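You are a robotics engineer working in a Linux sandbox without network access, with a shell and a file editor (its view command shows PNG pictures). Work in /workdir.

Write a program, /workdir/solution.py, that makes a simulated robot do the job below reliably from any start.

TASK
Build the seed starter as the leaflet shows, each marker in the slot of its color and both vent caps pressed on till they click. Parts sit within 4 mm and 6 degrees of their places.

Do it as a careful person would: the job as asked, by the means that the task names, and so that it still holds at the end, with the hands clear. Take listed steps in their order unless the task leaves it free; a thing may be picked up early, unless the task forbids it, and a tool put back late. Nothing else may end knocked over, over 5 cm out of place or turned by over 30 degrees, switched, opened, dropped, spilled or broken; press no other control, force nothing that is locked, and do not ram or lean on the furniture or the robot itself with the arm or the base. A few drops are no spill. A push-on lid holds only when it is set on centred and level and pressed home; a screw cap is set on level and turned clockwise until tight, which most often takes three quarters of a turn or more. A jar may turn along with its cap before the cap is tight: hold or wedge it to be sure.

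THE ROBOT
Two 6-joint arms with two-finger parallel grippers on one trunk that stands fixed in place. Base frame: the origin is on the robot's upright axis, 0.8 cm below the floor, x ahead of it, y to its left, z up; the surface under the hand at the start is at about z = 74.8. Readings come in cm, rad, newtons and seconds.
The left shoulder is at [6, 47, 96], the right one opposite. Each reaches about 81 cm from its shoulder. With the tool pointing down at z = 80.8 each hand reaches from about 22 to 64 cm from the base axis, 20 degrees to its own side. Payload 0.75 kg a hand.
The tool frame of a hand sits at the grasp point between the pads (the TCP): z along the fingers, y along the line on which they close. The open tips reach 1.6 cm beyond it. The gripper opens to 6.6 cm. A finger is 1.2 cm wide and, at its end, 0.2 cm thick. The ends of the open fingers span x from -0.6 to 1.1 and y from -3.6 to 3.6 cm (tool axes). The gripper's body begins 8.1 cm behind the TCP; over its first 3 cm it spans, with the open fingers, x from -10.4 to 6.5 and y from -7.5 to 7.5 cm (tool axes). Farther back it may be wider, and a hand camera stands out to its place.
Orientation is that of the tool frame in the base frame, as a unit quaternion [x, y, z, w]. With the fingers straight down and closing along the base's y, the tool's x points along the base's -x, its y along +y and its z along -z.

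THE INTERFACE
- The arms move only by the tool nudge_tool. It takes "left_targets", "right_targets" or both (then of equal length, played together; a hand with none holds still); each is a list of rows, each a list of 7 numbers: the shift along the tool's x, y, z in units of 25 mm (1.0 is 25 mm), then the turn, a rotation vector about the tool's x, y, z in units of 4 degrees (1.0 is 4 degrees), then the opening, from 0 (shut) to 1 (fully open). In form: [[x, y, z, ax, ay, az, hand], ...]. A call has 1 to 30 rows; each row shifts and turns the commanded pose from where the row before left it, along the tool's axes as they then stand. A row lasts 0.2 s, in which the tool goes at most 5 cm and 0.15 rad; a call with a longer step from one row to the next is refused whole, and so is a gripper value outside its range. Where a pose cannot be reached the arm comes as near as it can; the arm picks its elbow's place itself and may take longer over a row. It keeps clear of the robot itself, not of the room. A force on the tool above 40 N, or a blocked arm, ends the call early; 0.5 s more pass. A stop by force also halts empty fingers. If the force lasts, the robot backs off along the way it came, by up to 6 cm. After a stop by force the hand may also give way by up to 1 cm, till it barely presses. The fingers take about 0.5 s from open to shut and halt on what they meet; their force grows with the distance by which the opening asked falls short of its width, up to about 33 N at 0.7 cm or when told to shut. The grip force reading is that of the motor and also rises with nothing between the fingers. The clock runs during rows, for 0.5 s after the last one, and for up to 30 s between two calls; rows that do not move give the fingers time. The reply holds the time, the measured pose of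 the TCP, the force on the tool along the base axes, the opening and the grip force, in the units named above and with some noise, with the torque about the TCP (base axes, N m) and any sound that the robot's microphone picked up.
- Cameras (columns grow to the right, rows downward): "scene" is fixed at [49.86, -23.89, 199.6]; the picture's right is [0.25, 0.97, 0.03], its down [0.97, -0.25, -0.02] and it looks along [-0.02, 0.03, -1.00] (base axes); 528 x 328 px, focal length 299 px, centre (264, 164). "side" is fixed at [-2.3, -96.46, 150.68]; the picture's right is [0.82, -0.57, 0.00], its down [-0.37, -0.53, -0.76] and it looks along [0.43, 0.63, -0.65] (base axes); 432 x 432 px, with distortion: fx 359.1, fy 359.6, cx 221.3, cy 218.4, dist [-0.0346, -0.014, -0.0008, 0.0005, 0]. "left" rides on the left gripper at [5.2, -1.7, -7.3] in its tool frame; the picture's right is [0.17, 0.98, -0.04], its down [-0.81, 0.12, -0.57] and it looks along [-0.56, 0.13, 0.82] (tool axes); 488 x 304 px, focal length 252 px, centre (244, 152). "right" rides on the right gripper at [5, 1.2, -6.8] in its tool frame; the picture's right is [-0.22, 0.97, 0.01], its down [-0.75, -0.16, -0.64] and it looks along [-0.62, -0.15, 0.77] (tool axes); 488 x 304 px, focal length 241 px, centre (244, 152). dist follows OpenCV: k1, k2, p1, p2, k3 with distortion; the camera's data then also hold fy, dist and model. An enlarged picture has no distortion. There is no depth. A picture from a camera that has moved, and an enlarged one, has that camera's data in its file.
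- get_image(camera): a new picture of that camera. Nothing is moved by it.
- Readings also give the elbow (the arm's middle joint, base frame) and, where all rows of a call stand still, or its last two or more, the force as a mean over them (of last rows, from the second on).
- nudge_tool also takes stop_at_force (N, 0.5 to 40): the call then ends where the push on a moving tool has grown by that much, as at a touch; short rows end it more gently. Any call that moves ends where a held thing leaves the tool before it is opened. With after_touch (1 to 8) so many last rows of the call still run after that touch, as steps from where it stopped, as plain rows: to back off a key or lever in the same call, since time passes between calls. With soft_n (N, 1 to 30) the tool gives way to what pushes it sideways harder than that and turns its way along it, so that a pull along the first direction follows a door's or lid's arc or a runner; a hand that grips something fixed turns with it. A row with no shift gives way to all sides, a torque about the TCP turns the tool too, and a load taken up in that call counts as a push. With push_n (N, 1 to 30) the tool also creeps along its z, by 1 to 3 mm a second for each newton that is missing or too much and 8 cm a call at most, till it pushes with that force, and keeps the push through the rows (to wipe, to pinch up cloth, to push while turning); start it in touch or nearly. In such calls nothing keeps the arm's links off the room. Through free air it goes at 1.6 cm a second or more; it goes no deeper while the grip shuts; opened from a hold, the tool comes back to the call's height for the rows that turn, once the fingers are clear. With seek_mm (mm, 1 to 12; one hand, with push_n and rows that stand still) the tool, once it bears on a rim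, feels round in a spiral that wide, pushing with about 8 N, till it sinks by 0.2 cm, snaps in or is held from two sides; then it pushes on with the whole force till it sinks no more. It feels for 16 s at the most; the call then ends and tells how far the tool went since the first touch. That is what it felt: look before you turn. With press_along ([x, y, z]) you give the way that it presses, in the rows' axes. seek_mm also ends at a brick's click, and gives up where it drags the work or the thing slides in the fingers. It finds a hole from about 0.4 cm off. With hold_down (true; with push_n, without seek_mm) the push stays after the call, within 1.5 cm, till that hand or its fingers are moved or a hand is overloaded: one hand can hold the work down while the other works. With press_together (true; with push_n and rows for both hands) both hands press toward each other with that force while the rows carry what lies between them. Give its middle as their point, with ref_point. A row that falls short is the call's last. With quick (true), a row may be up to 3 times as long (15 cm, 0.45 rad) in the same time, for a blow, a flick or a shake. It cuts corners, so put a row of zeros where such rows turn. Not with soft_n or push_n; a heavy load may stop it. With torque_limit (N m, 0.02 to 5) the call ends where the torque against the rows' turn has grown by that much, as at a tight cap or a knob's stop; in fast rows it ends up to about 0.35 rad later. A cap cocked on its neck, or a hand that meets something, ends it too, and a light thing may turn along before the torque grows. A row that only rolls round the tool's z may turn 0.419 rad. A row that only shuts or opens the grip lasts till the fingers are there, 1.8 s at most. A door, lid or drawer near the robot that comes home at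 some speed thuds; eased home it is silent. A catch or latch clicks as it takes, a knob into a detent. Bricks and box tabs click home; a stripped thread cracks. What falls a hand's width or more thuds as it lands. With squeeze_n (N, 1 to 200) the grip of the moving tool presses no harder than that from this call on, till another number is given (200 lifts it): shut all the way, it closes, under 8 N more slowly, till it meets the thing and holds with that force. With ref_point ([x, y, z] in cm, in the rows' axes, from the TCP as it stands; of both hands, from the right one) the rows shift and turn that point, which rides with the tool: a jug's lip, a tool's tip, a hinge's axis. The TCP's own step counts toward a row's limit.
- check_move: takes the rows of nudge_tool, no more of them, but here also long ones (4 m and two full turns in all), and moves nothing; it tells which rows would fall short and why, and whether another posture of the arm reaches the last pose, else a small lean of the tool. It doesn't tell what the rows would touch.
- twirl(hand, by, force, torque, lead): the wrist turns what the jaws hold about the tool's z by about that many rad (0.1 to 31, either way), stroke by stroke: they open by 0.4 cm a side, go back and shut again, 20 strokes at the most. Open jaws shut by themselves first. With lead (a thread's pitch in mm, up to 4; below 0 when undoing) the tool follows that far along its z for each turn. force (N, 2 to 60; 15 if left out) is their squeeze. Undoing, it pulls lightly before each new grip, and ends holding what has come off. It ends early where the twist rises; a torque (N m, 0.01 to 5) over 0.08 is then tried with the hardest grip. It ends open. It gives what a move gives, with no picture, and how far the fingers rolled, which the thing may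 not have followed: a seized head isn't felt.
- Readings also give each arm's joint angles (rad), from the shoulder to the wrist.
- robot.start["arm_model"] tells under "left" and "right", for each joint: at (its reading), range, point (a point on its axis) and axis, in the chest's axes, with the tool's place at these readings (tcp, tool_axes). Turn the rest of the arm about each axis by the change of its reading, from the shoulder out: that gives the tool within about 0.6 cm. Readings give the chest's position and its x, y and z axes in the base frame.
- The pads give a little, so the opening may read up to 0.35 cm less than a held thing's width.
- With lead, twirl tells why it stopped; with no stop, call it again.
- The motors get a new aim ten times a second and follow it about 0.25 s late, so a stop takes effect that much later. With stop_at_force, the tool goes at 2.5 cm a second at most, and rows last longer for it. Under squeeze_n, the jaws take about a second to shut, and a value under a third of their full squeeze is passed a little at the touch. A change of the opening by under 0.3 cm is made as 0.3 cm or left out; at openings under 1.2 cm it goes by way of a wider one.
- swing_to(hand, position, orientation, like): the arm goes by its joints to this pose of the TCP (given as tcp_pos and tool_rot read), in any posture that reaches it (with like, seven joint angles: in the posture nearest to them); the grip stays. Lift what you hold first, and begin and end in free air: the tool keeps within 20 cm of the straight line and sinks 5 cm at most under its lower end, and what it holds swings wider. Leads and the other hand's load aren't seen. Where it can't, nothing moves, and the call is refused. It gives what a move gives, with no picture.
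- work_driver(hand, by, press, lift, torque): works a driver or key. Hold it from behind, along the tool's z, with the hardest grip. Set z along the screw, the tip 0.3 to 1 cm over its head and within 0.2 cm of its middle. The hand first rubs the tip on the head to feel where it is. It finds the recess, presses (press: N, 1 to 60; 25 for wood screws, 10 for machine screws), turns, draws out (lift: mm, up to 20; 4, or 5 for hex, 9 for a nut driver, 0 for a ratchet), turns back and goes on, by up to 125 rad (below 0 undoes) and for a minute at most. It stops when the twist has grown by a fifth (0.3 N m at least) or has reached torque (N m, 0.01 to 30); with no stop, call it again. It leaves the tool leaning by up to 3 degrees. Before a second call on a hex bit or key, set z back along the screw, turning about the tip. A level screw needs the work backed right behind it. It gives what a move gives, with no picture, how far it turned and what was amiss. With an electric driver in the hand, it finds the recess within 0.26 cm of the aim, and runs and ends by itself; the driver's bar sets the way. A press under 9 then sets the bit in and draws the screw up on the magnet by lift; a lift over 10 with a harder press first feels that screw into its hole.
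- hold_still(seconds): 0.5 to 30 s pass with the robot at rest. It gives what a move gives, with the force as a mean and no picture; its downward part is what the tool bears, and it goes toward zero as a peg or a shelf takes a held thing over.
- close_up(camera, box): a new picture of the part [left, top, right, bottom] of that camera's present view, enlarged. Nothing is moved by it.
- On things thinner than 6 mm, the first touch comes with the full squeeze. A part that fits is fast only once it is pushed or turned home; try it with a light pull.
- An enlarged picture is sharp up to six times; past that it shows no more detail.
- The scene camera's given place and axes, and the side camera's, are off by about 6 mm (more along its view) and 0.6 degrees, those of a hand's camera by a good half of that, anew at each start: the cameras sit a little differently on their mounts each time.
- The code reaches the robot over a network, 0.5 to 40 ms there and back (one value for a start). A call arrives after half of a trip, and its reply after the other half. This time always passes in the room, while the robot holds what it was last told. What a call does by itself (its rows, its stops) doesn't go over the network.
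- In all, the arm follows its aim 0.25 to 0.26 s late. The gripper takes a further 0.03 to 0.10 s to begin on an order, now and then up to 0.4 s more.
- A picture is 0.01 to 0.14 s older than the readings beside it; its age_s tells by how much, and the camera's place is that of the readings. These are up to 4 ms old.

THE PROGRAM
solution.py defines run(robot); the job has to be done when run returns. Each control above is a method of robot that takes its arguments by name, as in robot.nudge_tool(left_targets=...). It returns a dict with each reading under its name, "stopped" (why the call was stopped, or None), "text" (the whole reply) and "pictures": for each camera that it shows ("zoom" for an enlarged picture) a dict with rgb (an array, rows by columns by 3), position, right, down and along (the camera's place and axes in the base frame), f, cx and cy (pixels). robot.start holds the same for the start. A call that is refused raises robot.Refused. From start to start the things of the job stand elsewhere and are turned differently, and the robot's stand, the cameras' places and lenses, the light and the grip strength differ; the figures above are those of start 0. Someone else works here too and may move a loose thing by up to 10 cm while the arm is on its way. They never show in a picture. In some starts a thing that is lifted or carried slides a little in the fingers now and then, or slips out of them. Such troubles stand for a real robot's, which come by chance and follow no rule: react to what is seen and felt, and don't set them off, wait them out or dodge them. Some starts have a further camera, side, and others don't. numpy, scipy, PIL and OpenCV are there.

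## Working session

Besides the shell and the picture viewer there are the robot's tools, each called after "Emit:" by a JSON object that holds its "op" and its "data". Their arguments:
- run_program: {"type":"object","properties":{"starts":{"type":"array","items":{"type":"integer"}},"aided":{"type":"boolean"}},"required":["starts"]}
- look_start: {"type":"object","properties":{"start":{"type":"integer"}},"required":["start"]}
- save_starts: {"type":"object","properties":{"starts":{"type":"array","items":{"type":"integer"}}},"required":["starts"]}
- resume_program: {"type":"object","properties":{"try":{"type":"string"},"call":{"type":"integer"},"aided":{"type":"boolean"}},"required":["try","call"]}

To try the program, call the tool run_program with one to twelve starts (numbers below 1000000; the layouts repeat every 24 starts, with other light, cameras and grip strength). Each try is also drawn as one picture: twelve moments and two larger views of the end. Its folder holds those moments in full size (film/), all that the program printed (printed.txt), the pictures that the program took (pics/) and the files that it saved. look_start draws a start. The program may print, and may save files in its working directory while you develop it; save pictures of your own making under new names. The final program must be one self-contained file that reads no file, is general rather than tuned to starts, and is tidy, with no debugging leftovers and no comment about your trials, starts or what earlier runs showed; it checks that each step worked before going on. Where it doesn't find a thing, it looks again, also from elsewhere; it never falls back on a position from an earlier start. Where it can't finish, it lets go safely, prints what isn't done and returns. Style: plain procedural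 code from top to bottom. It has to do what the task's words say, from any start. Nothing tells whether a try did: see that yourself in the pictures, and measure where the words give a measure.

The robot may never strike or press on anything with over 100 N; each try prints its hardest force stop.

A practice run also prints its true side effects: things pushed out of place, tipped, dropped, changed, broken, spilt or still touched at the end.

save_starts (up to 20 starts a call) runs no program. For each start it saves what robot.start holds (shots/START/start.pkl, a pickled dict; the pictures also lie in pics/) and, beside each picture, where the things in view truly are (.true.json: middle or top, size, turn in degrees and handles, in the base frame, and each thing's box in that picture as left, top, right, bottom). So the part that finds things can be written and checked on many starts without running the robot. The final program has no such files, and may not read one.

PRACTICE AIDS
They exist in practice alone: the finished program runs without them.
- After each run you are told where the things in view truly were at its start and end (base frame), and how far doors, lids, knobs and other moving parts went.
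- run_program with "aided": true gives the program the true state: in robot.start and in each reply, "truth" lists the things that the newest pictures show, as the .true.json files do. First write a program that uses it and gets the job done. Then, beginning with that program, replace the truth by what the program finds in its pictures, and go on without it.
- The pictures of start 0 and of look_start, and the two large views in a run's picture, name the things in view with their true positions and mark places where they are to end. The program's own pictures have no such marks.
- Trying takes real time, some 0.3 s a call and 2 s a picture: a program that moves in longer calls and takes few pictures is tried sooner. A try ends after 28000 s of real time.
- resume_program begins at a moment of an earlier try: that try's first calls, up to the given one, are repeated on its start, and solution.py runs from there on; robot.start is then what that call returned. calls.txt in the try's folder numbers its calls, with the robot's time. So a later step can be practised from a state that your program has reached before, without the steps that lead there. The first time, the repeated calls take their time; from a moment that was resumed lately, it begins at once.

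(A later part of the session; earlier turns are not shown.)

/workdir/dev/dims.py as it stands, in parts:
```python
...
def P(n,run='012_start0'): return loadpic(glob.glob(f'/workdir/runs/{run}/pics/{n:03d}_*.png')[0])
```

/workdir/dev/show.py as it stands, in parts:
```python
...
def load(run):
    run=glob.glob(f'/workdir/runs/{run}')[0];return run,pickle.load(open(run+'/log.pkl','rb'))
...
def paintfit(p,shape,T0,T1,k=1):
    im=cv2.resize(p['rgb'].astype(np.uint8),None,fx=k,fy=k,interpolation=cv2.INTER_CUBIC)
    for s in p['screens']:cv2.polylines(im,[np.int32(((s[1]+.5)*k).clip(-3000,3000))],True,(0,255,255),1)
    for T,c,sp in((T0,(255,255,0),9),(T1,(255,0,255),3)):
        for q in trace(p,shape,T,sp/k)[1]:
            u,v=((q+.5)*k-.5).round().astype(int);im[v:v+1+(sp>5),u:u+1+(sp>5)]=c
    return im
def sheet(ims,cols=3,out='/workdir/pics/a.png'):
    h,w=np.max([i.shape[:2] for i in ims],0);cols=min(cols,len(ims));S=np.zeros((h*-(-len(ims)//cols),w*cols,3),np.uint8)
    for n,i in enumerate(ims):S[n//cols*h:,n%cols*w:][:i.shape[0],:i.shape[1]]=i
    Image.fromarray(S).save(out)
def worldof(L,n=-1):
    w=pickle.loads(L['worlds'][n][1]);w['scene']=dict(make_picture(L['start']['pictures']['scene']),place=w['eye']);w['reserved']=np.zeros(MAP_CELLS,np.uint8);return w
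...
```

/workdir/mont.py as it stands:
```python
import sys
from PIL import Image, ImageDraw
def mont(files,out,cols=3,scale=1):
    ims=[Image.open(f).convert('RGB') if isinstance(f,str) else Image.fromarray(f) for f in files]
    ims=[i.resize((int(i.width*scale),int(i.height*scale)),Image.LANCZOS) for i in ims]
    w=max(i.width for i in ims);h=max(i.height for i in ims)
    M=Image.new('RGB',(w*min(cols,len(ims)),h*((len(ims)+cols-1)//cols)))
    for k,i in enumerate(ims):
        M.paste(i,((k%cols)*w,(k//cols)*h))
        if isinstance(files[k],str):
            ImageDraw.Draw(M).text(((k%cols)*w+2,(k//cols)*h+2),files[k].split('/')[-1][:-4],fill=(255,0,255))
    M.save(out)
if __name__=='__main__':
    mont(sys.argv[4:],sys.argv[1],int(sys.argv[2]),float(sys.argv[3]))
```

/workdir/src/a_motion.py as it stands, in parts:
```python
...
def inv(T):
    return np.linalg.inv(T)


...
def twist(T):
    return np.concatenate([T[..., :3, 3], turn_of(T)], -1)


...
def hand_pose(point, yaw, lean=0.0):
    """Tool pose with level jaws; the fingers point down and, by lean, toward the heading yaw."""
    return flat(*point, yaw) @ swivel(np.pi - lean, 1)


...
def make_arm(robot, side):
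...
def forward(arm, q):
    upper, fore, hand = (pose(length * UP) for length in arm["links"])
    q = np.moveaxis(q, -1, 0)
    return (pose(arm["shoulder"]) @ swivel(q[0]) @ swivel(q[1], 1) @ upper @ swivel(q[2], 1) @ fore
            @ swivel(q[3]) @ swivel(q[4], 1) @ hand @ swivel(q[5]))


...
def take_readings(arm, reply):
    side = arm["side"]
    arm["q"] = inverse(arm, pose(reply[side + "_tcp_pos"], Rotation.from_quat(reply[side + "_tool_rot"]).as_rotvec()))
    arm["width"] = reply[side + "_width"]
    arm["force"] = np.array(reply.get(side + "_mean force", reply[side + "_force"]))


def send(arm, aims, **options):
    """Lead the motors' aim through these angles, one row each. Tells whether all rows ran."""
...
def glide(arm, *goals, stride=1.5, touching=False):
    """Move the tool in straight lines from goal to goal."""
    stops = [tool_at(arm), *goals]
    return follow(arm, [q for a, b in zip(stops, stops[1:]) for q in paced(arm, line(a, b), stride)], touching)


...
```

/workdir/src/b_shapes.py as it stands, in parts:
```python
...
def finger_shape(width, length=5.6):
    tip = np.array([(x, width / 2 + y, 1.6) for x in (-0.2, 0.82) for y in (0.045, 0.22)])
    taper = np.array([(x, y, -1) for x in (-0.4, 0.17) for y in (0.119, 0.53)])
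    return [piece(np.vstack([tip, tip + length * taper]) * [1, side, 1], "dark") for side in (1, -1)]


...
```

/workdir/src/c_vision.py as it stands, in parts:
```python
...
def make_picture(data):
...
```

View /workdir/pics/a.png

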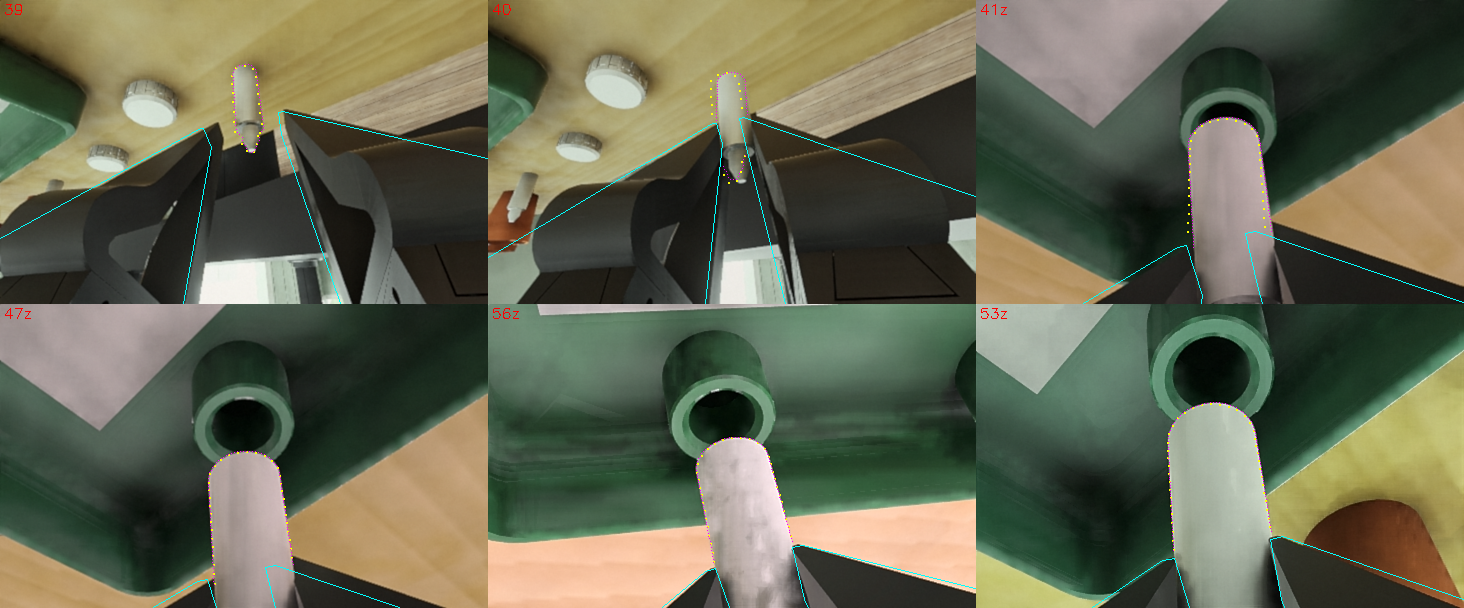

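```bash
cd /workdir && cat src/a_motion.py > solution.py && cat >> solution.py <<'E'
import pickle
def run(robot):
    A=[make_arm(robot,s) for s in('left','right')];out=[]
    glide(A[0],hand_pose((20,25,102),-.8),stride=4);a=A[1]
    for T in(hand_pose((52,-8,95),.7,.45),hand_pose((36,-25,93),.2,.15)):
        glide(a,T,stride=4);base=a['aim']
        tri=np.r_[0:6,6:-6:-1,-6:1]
        for amp in(np.array([3,0,0,3,0,3]),np.array([0,5,0,0,2,0]),np.array([0,0,4,0,0,0])):
            R=[]
            for k in tri:
                aim=base+k*amp/1000;send(a,[aim]*3);R.append((aim,a['q'],a['force']))
            out.append(R)
    pickle.dump(out,open('o.pkl','wb'))
E
cat > dev/j4.py <<'E'
from dims import *
np.set_printoptions(precision=1,linewidth=220)
for d in sorted(glob.glob('/workdir/runs/021*')):
    for n,R in enumerate(pickle.load(open(d+'/o.pkl','rb'))):
        A,Q=np.array([r[0] for r in R]),np.array([r[1] for r in R])
        for j in range(6):
            if np.ptp(A[:,j])>.001 or np.ptp(Q[:,j])>.006:print(d[-1],n,'j%d'%(j+1),'x%d'%round(1000*(A[1,j]-A[0,j])),' '.join('%3d'%v for v in(1000*(Q[:,j]-Q[0,j])).round()))
E
```

```text
(no output)
```

Emit:
{"op": "run_program", "data": {"starts": [1,2]}}

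```text
start 1: the program ran to its end; ended at 173 s after 153 calls; force stops 0; side effects: none; picture: runs/021_start1/film.png
truly, at the start (base frame, cm): water reservoir middle [55.4, -1.9, 75.2], turned 21.0 degrees; deck leg middle [45.5, -17.0, 76.2], turned -149.0 degrees; deck leg middle [38.4, -14.7, 76.2], turned -141.0 degrees; deck leg middle [39.0, -39.8, 76.2], turned -147.0 degrees; deck leg middle [38.0, -32.1, 76.2], turned -177.0 degrees; pot deck middle [64.5, 32.2, 75.0], turned -69.0 degrees; sown pot middle [33.6, 25.9, 76.7], turned 4.0 degrees; tomato marker middle [44.8, -36.7, 77.2], turned -69.0 degrees; sown pot middle [47.1, 26.7, 76.7], turned -57.0 degrees; squash marker middle [40.5, -25.6, 77.2], turned -69.0 degrees; sown pot middle [29.0, 38.0, 76.7], turned -142.0 degrees; basil marker middle [47.4, -44.2, 77.2], turned -69.0 degrees; sown pot middle [48.4, 17.0, 76.7], turned 171.0 degrees; carrot marker middle [41.9, -29.3, 77.2], turned -69.0 degrees; sown pot middle [36.5, 14.7, 76.7], turned -12.0 degrees; radish marker middle [45.9, -40.5, 77.2], turned -69.0 degrees
truly, at the end (base frame, cm): water reservoir middle [55.4, -1.9, 75.2], turned 21.0 degrees; deck leg middle [45.5, -17.0, 76.2], turned -149.0 degrees; deck leg middle [38.4, -14.7, 76.2], turned -141.0 degrees; deck leg middle [39.0, -39.8, 76.2], turned -147.0 degrees; deck leg middle [38.0, -32.1, 76.2], turned -177.0 degrees; pot deck middle [64.5, 32.2, 75.0], turned -69.0 degrees; sown pot middle [33.6, 25.9, 76.7], turned 4.0 degrees; tomato marker middle [44.8, -36.7, 77.2], turned -69.0 degrees; sown pot middle [47.1, 26.7, 76.7], turned -57.0 degrees; squash marker middle [40.5, -25.6, 77.2], turned -69.0 degrees; sown pot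 middle [29.0, 38.0, 76.7], turned -142.0 degrees; basil marker middle [47.4, -44.2, 77.2], turned -69.0 degrees; sown pot middle [48.4, 17.0, 76.7], turned 171.0 degrees; carrot marker middle [41.9, -29.3, 77.2], turned -69.0 degrees; sown pot middle [36.5, 14.7, 76.7], turned -12.0 degrees; radish marker middle [45.9, -40.5, 77.2], turned -69.0 degrees

start 2: the program ran to its end; ended at 177 s after 153 calls; force stops 0; side effects: none; picture: runs/021_start2/film.png
truly, at the start (base frame, cm): water reservoir middle [44.3, -9.4, 76.0], turned -110.0 degrees; deck leg middle [37.9, -52.7, 77.0], turned 111.0 degrees; deck leg middle [31.4, -1.4, 77.0], turned -83.0 degrees; deck leg middle [26.9, -25.6, 77.0], turned -137.0 degrees; deck leg middle [35.9, -26.1, 77.0], turned -24.0 degrees; pot deck middle [66.0, 20.7, 75.8], turned 1.0 degrees; sown pot middle [40.2, 8.8, 77.5], turned -101.0 degrees; tomato marker middle [32.7, -42.6, 78.0], turned -105.0 degrees; sown pot middle [35.1, 30.2, 77.5], turned 158.0 degrees; squash marker middle [35.7, -31.3, 78.0], turned -105.0 degrees; sown pot middle [31.7, 17.2, 77.5], turned -30.0 degrees; basil marker middle [30.5, -50.0, 78.0], turned -105.0 degrees; sown pot middle [61.4, -16.8, 77.5], turned 52.0 degrees; carrot marker middle [34.7, -35.0, 78.0], turned -105.0 degrees; sown pot middle [31.3, 6.8, 77.5], turned 161.0 degrees; radish marker middle [31.5, -46.3, 78.0], turned -103.0 degrees
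truly, at the end (base frame, cm): water reservoir middle [44.3, -9.4, 76.0], turned -110.0 degrees; deck leg middle [37.9, -52.7, 77.0], turned 111.0 degrees; deck leg middle [31.4, -1.4, 77.0], turned -83.0 degrees; deck leg middle [26.9, -25.6, 77.0], turned -137.0 degrees; deck leg middle [35.9, -26.1, 77.0], turned -24.0 degrees; pot deck middle [66.0, 20.7, 75.8], turned 1.0 degrees; sown pot middle [40.2, 8.8, 77.5], turned -101.0 degrees; tomato marker middle [32.7, -42.6, 78.0], turned -105.0 degrees; sown pot middle [35.1, 30.2, 77.5], turned 158.0 degrees; squash marker middle [35.7, -31.3, 78.0], turned -105.0 degrees; sown pot middle [31.7, 17.2, 77.5], turned -30.0 degrees; basil marker middle [30.5, -50.0, 78.0], turned -105.0 degrees; sown pot middle [61.4, -16.8, 77.5], turned 52.0 degrees; carrot marker middle [34.7, -35.0, 78.0], turned -105.0 degrees; sown pot middle [31.3, 6.8, 77.5], turned 161.0 degrees; radish marker middle [31.5, -46.3, 78.0], turned -103.0 degrees
```

```bash
cd /workdir/dev && python3 j4.py
```

```text
1 0 j1 x3   0   0   0   0   3   5  10   9   9  10   7   7   4  -1  -4  -5  -9 -13 -14 -15 -14 -14 -13 -10  -8
1 0 j3 x0   0   0   2   2   2   1   1   0   0   1   3   3   2   2   2   4   5  10   9   8   8   9  11  10  12
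1 0 j4 x3   0   5  17  17  12  18  20  21  21  16  18   4   4   7   7  -5  -5  -9 -11 -11 -13  -3  -4  -5   2
1 0 j5 x0   0  -8  -6  -6  -8  -6  -7  -5  -5  -6  -8  -8  -6  -7  -5  -7  -9 -19 -13 -13 -13 -10 -13 -16  -9
1 0 j6 x3   0  -3  -2  -2   2   4   8   7   7  10   4   5   4  -4  -9 -10 -15 -20 -19 -20 -12 -13 -12  -7  -4
1 1 j2 x5   0   0   1   1  14  19  20  20  20  21  20  22  18  15  13   1   2  -3 -10 -11 -11  -9 -10 -10 -10
1 1 j3 x0   0  -1  -1   3   1  -1  -2  -2  -5  -6  -5  -8  -6  -6 -10  -2  -4  -4  -4  -2  -2  -4  -3  -2  -3
1 1 j4 x0   0  -1   2   7   6   1   6   3   1   0   3   2   6   3   0   2   1  -3   8   1  -1  -1  -2  -1   0
1 1 j5 x2   0  -6  -2  -6   5  10   2   9  11   3  -1  10  -3  -6  -3 -18  -6 -12 -17 -22 -20 -12 -11 -14 -11
1 1 j6 x0   0   2  -1  -3  -2   2  -3  -1  -1   0  -1  -1  -2  -1   0   1   2   2  -4  -1   0   0   1   0   0
1 2 j2 x0   0   5   3   3   4   4   5   4   5   4   4   5   5   5   6   6   5   5   5   6   7   4   5   5   6
1 2 j3 x4   0  -2   5  13  15  17  24  25  22  25  16   7   7   4  -6  -6  -5 -12 -20 -20 -22 -11 -10  -6  -5
1 2 j4 x0   0  -2  -1   2   4   3   5   8   0   2   2   9   1   2   3   3   7   6   6   5   4   6   7   3   4
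1 2 j5 x0   0  11   2  -4   9   4   2   7   3   3  10   9   1   8  13  13   3  10  15  14   8   1   1   3   5
1 2 j6 x0   0   1   0   1  -1  -1  -1  -4   0   3   0  -3  -3  -3  -4  -4  -4  -4  -4  -3  -2  -4  -5   0   0
1 3 j1 x3   0   0   1   1   4   4   6   8   8   8   7   3   2  -5  -9  -9 -11 -17 -18 -19 -18 -18 -15  -9  -4
1 3 j4 x3   0   0   0   2   1  15  17   8   8   8   9   5   1   1   1 -10 -11 -10 -12 -12 -15 -13 -11  -7  -7
1 3 j5 x0   0   2   2   1   4   8   4   2   2   1   1   2   1   2   2   8   9   9   9  10   9   3   2   1   3
1 3 j6 x3   0  10  17  18  20  18  19  29  28  28  19  17  18  10   7   6   2  -6  -8  -9  -6   1   5   8  17
1 4 j2 x5   0   0  -1   1   9  11  13  14  13  12  14  13   4  -5 -10 -10 -14 -21 -23 -24 -22 -23 -23 -16 -12
1 4 j4 x0   0   3   2   3   3   4   3   3   4   3   5   6   2   3   4   4   5   4   4   4   5   3   5   7   4
1 4 j5 x2   0   4  -1   3  10   7   9  12  11   4   6   4   0  -2  -1  -1  -8 -13  -9  -6  -4  -3  -4  -3   0
1 4 j6 x0   0  -3  -2  -3  -2  -2  -2  -1   0  -2  -1  -4  -1  -2  -1  -1  -2  -2  -2  -3  -2  -2  -1  -8  -6
1 5 j3 x4   0  -1  -1   7   8  13  18  18  17  16  15   6   6   1  -4  -2 -11 -15 -19 -20 -21 -17 -17 -10  -3
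1 5 j4 x0   0   2   1  -1   0   0   0   1   3   5   2   1   2   0   0   3   2   0  -2  -3  -1   1   0   2   3
1 5 j5 x0   0   4   3  -1   1   0  -1   1   0   2   0   6   3   3   7   0   3   5   3   2   1  -3  -1   0  -6
1 5 j6 x0   0  -2   0   2   3   3   4   3   3   1   2   3   2   3   0   3   4   5   3   4   5   4   4   3   2
2 0 j1 x3   0   0   1   3   3   9  10  10   9   9   7   6   2  -3  -6  -6 -10 -13 -17 -17 -16 -17 -14  -9  -8
2 0 j2 x0   0   1   2   3   1   2   3   3   3   2   2   7   8   7   7   6   6   5   8   7   7   8   8   8   6
2 0 j3 x0   0  -3  -5  -7  -3  -5  -6  -6  -7  -6  -5 -13 -14 -12 -13 -10 -10  -9 -14 -12 -11 -15 -15 -16 -11
2 0 j4 x3   0   0   0  -1   8   8  12  15  10   4   7   2   0  -2  -3 -11 -13 -12 -14 -17 -16 -14  -7 -10   0
2 0 j5 x0   0   1   1   1  -6  -4  -3  -2  -4  -3  -4   8  10   9   8   1  -3  -3   7   8   0   1   6   5  -5
2 0 j6 x3   0   0   3   7   6  12  13  13  11  11   9   7   4  -3  -6  -9 -10 -14 -18 -19 -18 -17 -16  -8  -7
2 1 j2 x5   0   1   6   6  16  21  28  29  27  27  29  28  26  15  14  10   3  -5 -12 -13 -12 -12 -13 -10  -3
2 1 j3 x0   0  -2   5   6   3   3   1   1   5   5  -2  -1  -1  -2  -2   0  -1   2   4   6   3   4   6   0   3
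2 1 j4 x0   0  -4  -2  -3  -4  -7  -8  -4  -4  -5  -6  -7  -5  -7  -5  -3  -2  -2  -7  -3  -3  -4  -5  -5  -2
2 1 j5 x2   0   4   9   2  13  15  22  23  12  10  20  10  10   1   4   2  -4  -8 -16 -15   0  -8  -1  -2   7
2 1 j6 x0   0   2   3   3   6   8   8   9   5   8   9   8   6   9   6   7   5   6   7   5   6   8   6   6   6
2 2 j3 x4   0  -2   2  12  10  13  19  19  20  20  11   6   6  -2  -6  -7 -15 -18 -23 -21 -16 -17 -11 -15 -10
2 2 j4 x0   0  -1  -2  -3  -2  -1   1   2   2  -2  -5   2  -4  -5   0  -5  -1  -3  -5  -5  -4  -1   4  -1   1
2 2 j5 x0   0  -1  -8 -13   2  -4  -8  -6   1  -2   1   2  -4   1   3   0   1  -5   1  -5 -13  -5 -11   1  -5
2 2 j6 x0   0   1   1   2   0  -1  -2  -3  -2  -2   1  -2   1   2   0   2   2   0   1   2   1   1  -1  -3  -4
2 3 j1 x3   0  -1   1   3   6  10  10  10   9  10   9   2   3  -3  -3  -9  -9 -10 -13 -14 -15 -15 -13  -9  -7
2 3 j3 x0   0   5   8   8   8   8   8   8   8   9   8   9   9   8   9   9  11   9   8   8   9   9   9  10   9
2 3 j4 x3   0   2   1   5   5   4  16  16  18   7   8   9   2   1  -4  -3 -12 -19 -18 -18 -12 -12 -13 -11   1
2 3 j5 x0   0  -2  -5  -6  -5  -5  -4  -4  -5  -9  -7  -8  -7  -6  -6  -6 -12 -10  -9  -5  -6  -6  -6  -7  -4
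2 3 j6 x3   0   0  11  14  20  25  23  22  21  19  17  16  12   5   5   1   2   4   1  -1  -4  -4   0   3   5
2 4 j2 x5   0   0  -1   0   0   7  13  14  13  13   9   9   1  -4  -9 -15 -19 -26 -27 -26 -28 -28 -26 -18 -17
2 4 j4 x0   0  -1  -2   0   0   0   0   0   6   2   0   2   0   0   1   2   0   1  -2  -2  -2  -5  -3   0  -3
2 4 j5 x2   0  -5   1   6   3   6  12  12   8   6   3   4   1   0  -6  -7 -11 -16 -14 -17 -17 -13  -6  -5  -7
2 4 j6 x0   0   1   3   5   4   3   3   3  -2   0   2  -1   0   1   0   0   1   1   2   1   1   8   8   3   2
2 5 j3 x4   0   2   4   4  13  11  17  19  17  18  17  13  13   9   3  -3  -8 -11 -17 -17 -18 -12 -12  -9  -2
2 5 j4 x0   0   5   3   5   3   3   4   4   4   5  -1   0   3   1   5  -1   0   0   1   1   2   3   5   0   1
2 5 j5 x0   0   0   9   7   0   7   7   7   7   7   3   5   5   4   7   9  11   6  10  10   5  -3   1   5   3
2 5 j6 x0   0  -1   1  -2   1   0  -1  -1  -1  -2   2   1   2   2   1   5   6   6   5   5   2   1   3   3   3
```

```bash
cd /workdir && cat src/a_motion.py > solution.py && cat >> solution.py <<'E'
import pickle
def run(robot):
    out={}
    def series(tag,rows,n,**k):
        out[tag]=[{a:b for a,b in robot.nudge_tool(right_targets=[list(r)+[1] for r in rows],**k).items() if a.startswith('right')} for _ in range(n)]
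    Z=[0]*6
    series('zero',[Z]*3,12)
    series('tiny',[[1e-4,0,0,1e-4,0,0],Z,Z],12)
    series('x.02',[[.008,0,0,0,0,0],Z,Z],25)
    series('z.05',[[0,0,.02,0,0,0],Z,Z],25)
    series('ry1',[[0,0,0,0,.0143,0],Z,Z],25)
    series('z.05s',[[0,0,.02,0,0,0]],20,stop_at_force=30)
    pickle.dump(out,open('o.pkl','wb'))
E
cat > dev/j5.py <<'E'
from dims import *
for tag,R in pickle.load(open(sorted(glob.glob('/workdir/runs/*/o.pkl'))[-1],'rb')).items():
    Q=np.delete(np.array([r['right_joint angles'] for r in R]),2,1);P=np.array([r['right_tcp_pos'] for r in R]);print(tag)
    for j in(1,2,3,4):print('  j%d'%(j+1),' '.join('%d'%v for v in(1000*(Q[:,j]-Q[0,j])).round()))
    for j in(0,2):print('  '+'xyz'[j],' '.join('%d'%v for v in(100*(P[:,j]-P[0,j])).round()))
E
```

```text
(no output)
```

Emit:
{"op": "resume_program", "data": {"try": "021_start1", "call": 2}}

```text
start 1: the program ran to its end; ended at 128 s after 119 calls; force stops 0; side effects: none; picture: runs/022_start1/film.png
truly, at the start (base frame, cm): water reservoir middle [55.4, -1.9, 75.2], turned 21.0 degrees; deck leg middle [45.5, -17.0, 76.2], turned -149.0 degrees; deck leg middle [38.4, -14.7, 76.2], turned -141.0 degrees; deck leg middle [39.0, -39.8, 76.2], turned -147.0 degrees; deck leg middle [38.0, -32.1, 76.2], turned -177.0 degrees; pot deck middle [64.5, 32.2, 75.0], turned -69.0 degrees; sown pot middle [33.6, 25.9, 76.7], turned 4.0 degrees; tomato marker middle [44.8, -36.7, 77.2], turned -69.0 degrees; sown pot middle [47.1, 26.7, 76.7], turned -57.0 degrees; squash marker middle [40.5, -25.6, 77.2], turned -69.0 degrees; sown pot middle [29.0, 38.0, 76.7], turned -142.0 degrees; basil marker middle [47.4, -44.2, 77.2], turned -69.0 degrees; sown pot middle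 [48.4, 17.0, 76.7], turned 171.0 degrees; carrot marker middle [41.9, -29.3, 77.2], turned -69.0 degrees; sown pot middle [36.5, 14.7, 76.7], turned -12.0 degrees; radish marker middle [45.9, -40.5, 77.2], turned -69.0 degrees
truly, at the end (base frame, cm): water reservoir middle [55.4, -1.9, 75.2], turned 21.0 degrees; deck leg middle [45.5, -17.0, 76.2], turned -149.0 degrees; deck leg middle [38.4, -14.7, 76.2], turned -141.0 degrees; deck leg middle [39.0, -39.8, 76.2], turned -147.0 degrees; deck leg middle [38.0, -32.1, 76.2], turned -177.0 degrees; pot deck middle [64.5, 32.2, 75.0], turned -69.0 degrees; sown pot middle [33.6, 25.9, 76.7], turned 4.0 degrees; tomato marker middle [44.8, -36.7, 77.2], turned -69.0 degrees; sown pot middle [47.1, 26.7, 76.7], turned -57.0 degrees; squash marker middle [40.5, -25.6, 77.2], turned -69.0 degrees; sown pot middle [29.0, 38.0, 76.7], turned -142.0 degrees; basil marker middle [47.4, -44.2, 77.2], turned -69.0 degrees; sown pot middle [48.4, 17.0, 76.7], turned 171.0 degrees; carrot marker middle [41.9, -29.3, 77.2], turned -69.0 degrees; sown pot middle [36.5, 14.7, 76.7], turned -12.0 degrees; radish marker middle [45.9, -40.5, 77.2], turned -69.0 degrees
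```

```bash
cd /workdir/dev && python3 j5.py
```

```text
zero
  j2 0 0 0 0 0 0 0 0 0 0 0 0
  j3 0 0 0 0 0 0 0 0 0 0 0 0
  j4 0 0 0 0 0 0 0 0 0 0 0 0
  j5 0 0 0 0 0 0 0 0 0 0 0 0
  x 0 0 0 0 0 0 0 0 0 0 0 0
  z 0 0 0 0 0 0 0 0 0 0 0 0
tiny
  j2 0 0 0 0 0 0 0 0 0 0 0 0
  j3 0 0 0 0 0 0 0 0 0 0 0 0
  j4 0 0 0 0 0 0 0 0 0 0 0 0
  j5 0 0 0 0 0 0 0 0 0 0 0 0
  x 0 0 0 0 1 1 1 1 1 1 1 1
  z 0 0 0 0 0 0 0 0 0 0 0 0
x.02
  j2 0 0 0 0 0 0 0 0 0 0 0 0 0 0 0 0 0 0 0 0 0 0 2 0 0
  j3 0 0 0 6 11 11 11 13 13 13 21 21 21 25 25 25 28 28 28 35 35 35 39 39 39
  j4 0 0 0 0 0 0 0 0 0 0 0 0 0 0 0 0 0 0 0 0 0 0 0 0 0
  j5 0 0 -4 -9 -14 -14 -14 -14 -14 -14 -18 -18 -18 -21 -21 -21 -23 -23 -23 -28 -28 -28 -30 -30 -30
  x 0 0 4 4 0 -1 -1 -2 -2 -2 -11 -11 -11 -15 -15 -15 -16 -16 -16 -20 -20 -20 -26 -26 -26
  z 0 0 4 -17 -33 -35 -35 -41 -41 -41 -70 -70 -70 -85 -85 -85 -95 -95 -95 -116 -116 -116 -130 -131 -131
z.05
  j2 0 0 0 0 0 0 0 0 0 0 0 0 0 0 0 0 0 0 0 0 0 0 0 0 4
  j3 0 0 0 0 0 0 0 0 0 0 0 0 0 0 1 1 0 0 0 0 0 0 0 1 1
  j4 0 0 0 0 0 0 0 0 0 0 0 0 0 0 0 0 0 0 0 0 0 0 0 0 0
  j5 0 0 0 0 0 -4 -4 -4 -5 -7 -7 -7 -9 -9 -9 -9 -9 -9 -9 -12 -12 -12 -14 -14 -16
  x 0 0 0 0 1 4 4 5 8 10 10 10 12 12 11 11 11 11 11 15 16 16 20 20 20
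  z 0 -1 -1 -1 0 2 2 3 4 5 5 5 6 6 5 5 5 5 5 9 9 9 12 12 -9
ry1
  j2 0 0 0 0 0 0 9 9 9 9 9 9 9 9 9 10 10 10 10 10 10 12 12 17 17
  j3 0 0 -1 -1 0 0 -17 -17 -20 -20 -20 -20 -20 -20 -20 -26 -26 -26 -26 -26 -26 -27 -27 -36 -36
  j4 0 0 0 0 0 0 6 6 6 6 6 6 6 6 6 0 0 0 0 0 0 0 0 4 4
  j5 0 0 -2 -2 -2 -2 18 18 21 21 19 18 18 18 18 33 33 33 33 33 33 33 33 42 42
  x 0 1 5 5 5 5 -2 -1 1 1 4 4 4 4 4 -1 -1 -1 -1 -1 -1 1 1 -1 -1
  z 0 0 3 3 2 2 0 0 7 7 9 9 9 9 9 6 6 6 6 6 6 2 2 0 0
z.05s
  j2 0 0 0 2 2 6 6 6 6 7 7 7 11 11 14 14 16 16 20 20
  j3 0 0 0 0 0 0 0 0 0 0 0 0 0 0 -2 -4 -4 -4 -7 -7
  j4 0 0 0 0 0 0 0 0 0 0 0 0 0 0 0 0 0 0 0 0
  j5 0 0 -5 -5 -5 -5 -5 -5 -5 -7 -7 -12 -12 -12 -12 -12 -12 -12 -12 -12
  x 0 0 7 7 7 6 6 6 6 10 10 17 15 18 18 19 17 17 24 24
  z 0 -3 1 -5 -5 -33 -33 -33 -33 -33 -33 -30 -50 -57 -68 -66 -75 -75 -84 -85
```

```bash
cd /workdir && cat src/a_motion.py > solution.py && cat >> solution.py <<'E'
import pickle
def run(robot):
    out={};st=robot.start
    a=dict(shoulder=np.array(SH),links=np.array(LI),side='right');take_readings(a,st)
    print(a['q'].round(3),st['right_joint angles'])
    def swing(q):
        T=forward(a,q)
        return robot.swing_to(hand='right',position=T[:3,3].tolist(),orientation=Rotation.from_matrix(T[:3,:3]).as_quat().tolist(),like=np.insert(q,2,0).tolist())
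    keep=lambda r:{a:b for a,b in r.items() if a.startswith('right')}
    base=a['q']+[0,-.03,-.006,0,0,0]
    try:
        out['j5']=[keep(swing(base+[0,0,0,0,-.001*k,0])) for k in range(16)]
        out['j1']=[keep(swing(base+[.001*k,0,0,.001*k,-.015,0])) for k in range(16)]
    except robot.Refused as e:print(e)
    def series(tag,rows,n,**k):
        out[tag]=[keep(robot.nudge_tool(right_targets=[list(r)+[0] for r in rows],**k)) for _ in range(n)]
    Z=[0]*6
    series('soft y',[[0,.012,0,0,0,0],Z],16,soft_n=30)
    series('soft ry',[[0,0,0,0,.0143,0],Z],16,soft_n=30)
    series('quick y',[[0,-.012,0,0,0,0],Z],16,quick=True)
    pickle.dump(out,open('o.pkl','wb'))
E
python3 - <<'E' >> solution.py
import sys;sys.path.insert(0,'dev')
from show import *
run,L=load('017_start0');a=worldof(L)['arms'][1];print('SH=',a['shoulder'].tolist());print('LI=',a['links'].tolist())
E
sed -i 's/for j in(1,2,3,4)/for j in(0,1,2,3,4)/;s/for j in(0,2)/for j in(0,1,2)/' dev/j5.py; tail -2 solution.py
```

```text
SH= [6.0, -47.0, 96.01]
LI= [30.584592526303172, 29.99536797573919, 19.974508754910595]
```

Emit:
{"op": "resume_program", "data": {"try": "017_start0", "call": 91}}

```text
start 0: the program ran to its end; ended at 211 s after 80 calls; force stops 0; side effects: ss leg0 is still touched; picture: runs/023_start0/film.png
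truly, at the start (base frame, cm): water reservoir middle [50.7, -18.1, 76.4], turned 83.0 degrees; deck leg middle [49.6, -38.1, 77.5], turned 176.0 degrees; deck leg middle [30.3, -63.7, 77.5], turned -38.0 degrees; deck leg middle [20.7, -38.3, 77.5], turned -16.0 degrees; deck leg middle [32.1, -26.0, 77.5], turned -179.0 degrees; pot deck middle [66.4, 16.3, 76.2], turned -112.0 degrees; sown pot middle [30.2, -6.6, 78.0], turned 16.0 degrees; tomato marker middle [27.5, -47.6, 78.5], turned -90.0 degrees; sown pot middle [51.8, 29.6, 78.0], turned 41.0 degrees; squash marker middle [27.4, -34.6, 78.5], turned -90.0 degrees; sown pot middle [38.5, 0.7, 78.0], turned 3.0 degrees; basil marker middle [27.2, -56.2, 78.5], turned -90.0 degrees; sown pot middle [29.8, -17.4, 78.0], turned -32.0 degrees; carrot marker middle [27.5, -39.0, 78.5], turned -90.0 degrees; sown pot middle [43.5, 18.4, 78.0], turned 70.0 degrees; radish marker middle [27.2, -51.9, 78.5], turned -90.0 degrees
truly, at the end (base frame, cm): water reservoir middle [50.7, -18.1, 76.4], turned 83.0 degrees; deck leg middle [54.9, -6.4, 80.7], turned -114.0 degrees; deck leg middle [30.3, -63.7, 77.5], turned -38.0 degrees; deck leg middle [20.7, -38.3, 77.5], turned -16.0 degrees; deck leg middle [32.1, -26.0, 77.5], turned -179.0 degrees; pot deck middle [66.4, 16.3, 76.2], turned -112.0 degrees; sown pot middle [30.2, -6.6, 78.0], turned 16.0 degrees; tomato marker middle [27.5, -47.6, 78.5], turned -90.0 degrees; sown pot middle [51.8, 29.6, 78.0], turned 41.0 degrees; squash marker middle [27.4, -34.6, 78.5], turned -90.0 degrees; sown pot middle [38.5, 0.7, 78.0], turned 3.0 degrees; basil marker middle [27.2, -56.2, 78.5], turned -90.0 degrees; sown pot middle [29.8, -17.4, 78.0], turned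 -32.0 degrees; carrot marker middle [27.5, -39.0, 78.5], turned -90.0 degrees; sown pot middle [43.5, 18.4, 78.0], turned 70.0 degrees; radish marker middle [27.2, -51.9, 78.5], turned -90.0 degrees
[ 0.667  1.146  0.714 -0.005  0.955 -0.015] [0.667, 0.949, 0.0, 0.909, -0.005, 0.956, -0.016]
```

```bash
cd /workdir/dev && python3 j5.py
```

```text
j5
  j1 0 0 0 0 0 0 0 0 0 0 0 0 0 0 0 0
  j2 0 0 0 0 0 0 0 0 0 0 0 2 2 0 0 0
  j3 0 0 0 0 0 0 0 0 0 0 0 -4 -4 3 3 3
  j4 0 0 0 0 0 0 0 0 0 0 0 0 0 0 0 0
  j5 0 0 0 0 0 2 2 2 2 2 2 3 3 -16 -18 -18
  x 0 0 0 0 0 -3 -3 -3 -3 -3 -3 0 0 15 15 15
  y 0 0 0 0 0 -2 -2 -2 -2 -2 -2 0 0 10 10 10
  z 0 0 0 0 0 -1 -1 -1 -1 -1 -1 4 4 0 -2 -2
j1
  j1 0 0 0 0 0 0 1 1 3 5 7 7 8 8 10 10
  j2 0 0 0 0 0 0 0 0 0 0 0 0 0 0 0 0
  j3 0 0 0 0 0 0 0 0 0 0 -1 -1 -1 -1 0 0
  j4 0 0 -2 3 3 3 3 3 3 3 3 8 8 8 8 17
  j5 0 0 0 7 7 7 7 7 7 11 13 6 4 4 2 4
  x 0 1 2 -12 -12 -12 -17 -19 -27 -36 -40 -36 -40 -41 -44 -58
  y 0 -1 -3 -4 -3 -3 2 4 14 22 29 44 50 51 62 68
  z 0 0 0 -6 -6 -6 -5 -5 -6 -5 -2 1 4 4 3 2
soft y
  j1 0 0 0 0 0 2 2 2 4 4 4 4 5 5 5 7
  j2 0 0 0 0 0 0 0 0 0 0 0 0 0 0 0 0
  j3 0 0 -1 -1 -1 0 0 0 0 0 0 0 0 0 0 0
  j4 0 0 0 0 0 0 0 0 0 0 0 0 0 0 0 0
  j5 0 0 0 0 0 0 0 0 0 0 0 0 0 0 0 0
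  x 0 0 -1 -1 -1 -7 -7 -7 -13 -13 -14 -14 -22 -22 -24 -25
  y 0 0 -2 -1 -1 7 8 8 13 13 14 14 25 25 28 31
  z 0 0 -1 -1 -1 -2 -2 -2 -1 -1 -1 -1 0 0 0 -1
soft ry
  j1 0 0 0 0 0 4 4 4 4 4 4 4 4 4 4 4
  j2 0 0 0 0 0 0 0 0 0 0 0 0 0 0 0 0
  j3 0 0 0 0 0 -10 -10 -10 -10 -10 -10 -12 -12 -12 -12 -12
  j4 0 0 0 0 0 -9 -9 -9 -9 -9 -9 -3 -3 -3 -3 -3
  j5 0 0 0 0 0 14 14 14 14 14 14 20 20 20 20 20
  x 0 0 0 0 0 -8 -8 -8 -7 -7 -7 -13 -13 -13 -13 -13
  y 0 0 0 0 0 4 4 4 4 4 5 10 10 10 10 10
  z 0 0 0 0 1 22 22 22 22 22 22 28 28 28 28 28
quick y
  j1 0 0 0 0 0 0 0 0 0 0 0 0 0 0 0 -2
  j2 0 2 2 2 2 2 2 2 2 2 2 2 2 2 2 2
  j3 0 -16 -21 -21 -21 -21 -21 -21 -23 -23 -21 -21 -21 -21 -21 -21
  j4 0 0 0 0 0 0 0 0 0 0 0 0 1 1 1 1
  j5 0 15 19 19 19 19 19 19 19 19 19 19 19 19 19 19
  x 0 6 13 13 13 14 14 13 13 13 13 13 13 13 13 17
  y 0 8 14 14 14 15 15 16 16 16 17 17 18 18 18 12
  z 0 42 57 57 57 59 59 59 59 59 59 59 59 59 59 59
```

```bash
cd /workdir/dev && cat > j6.py <<'E'
from show import *
ims=[]
for s in(2,1):
    run,L=load('020_start%d'%s);w=worldof(L)
    for a in w['arms']:
        p=make_picture(L['start']['pictures'][a['side']]);p['place']=a['mount'];print(twist(inv(a['bracket'])@a['mount']),twist(a['bracket'])[:3],L['start'][a['side']+'_width'])
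        ims.append(paintfit(p,finger_shape(6.6),a['mount']@inv(a['bracket']),np.eye(4),1.5))
sheet(ims,2)
E
python3 j6.py
```

```text
[ 0.039 -0.109 -0.544 -0.001  0.003 -0.   ] [ 5.468 -1.23  -7.059] 6.6
[ 0.139 -0.185  0.759 -0.001 -0.007  0.012] [ 4.72   1.401 -7.136] 6.6
[ 0.521 -0.084  0.36  -0.001 -0.007  0.012] [ 4.918 -1.543 -6.894] 6.6
[-0.221 -0.171  0.374 -0.003 -0.     0.006] [ 5.08   0.709 -7.045] 6.6
```

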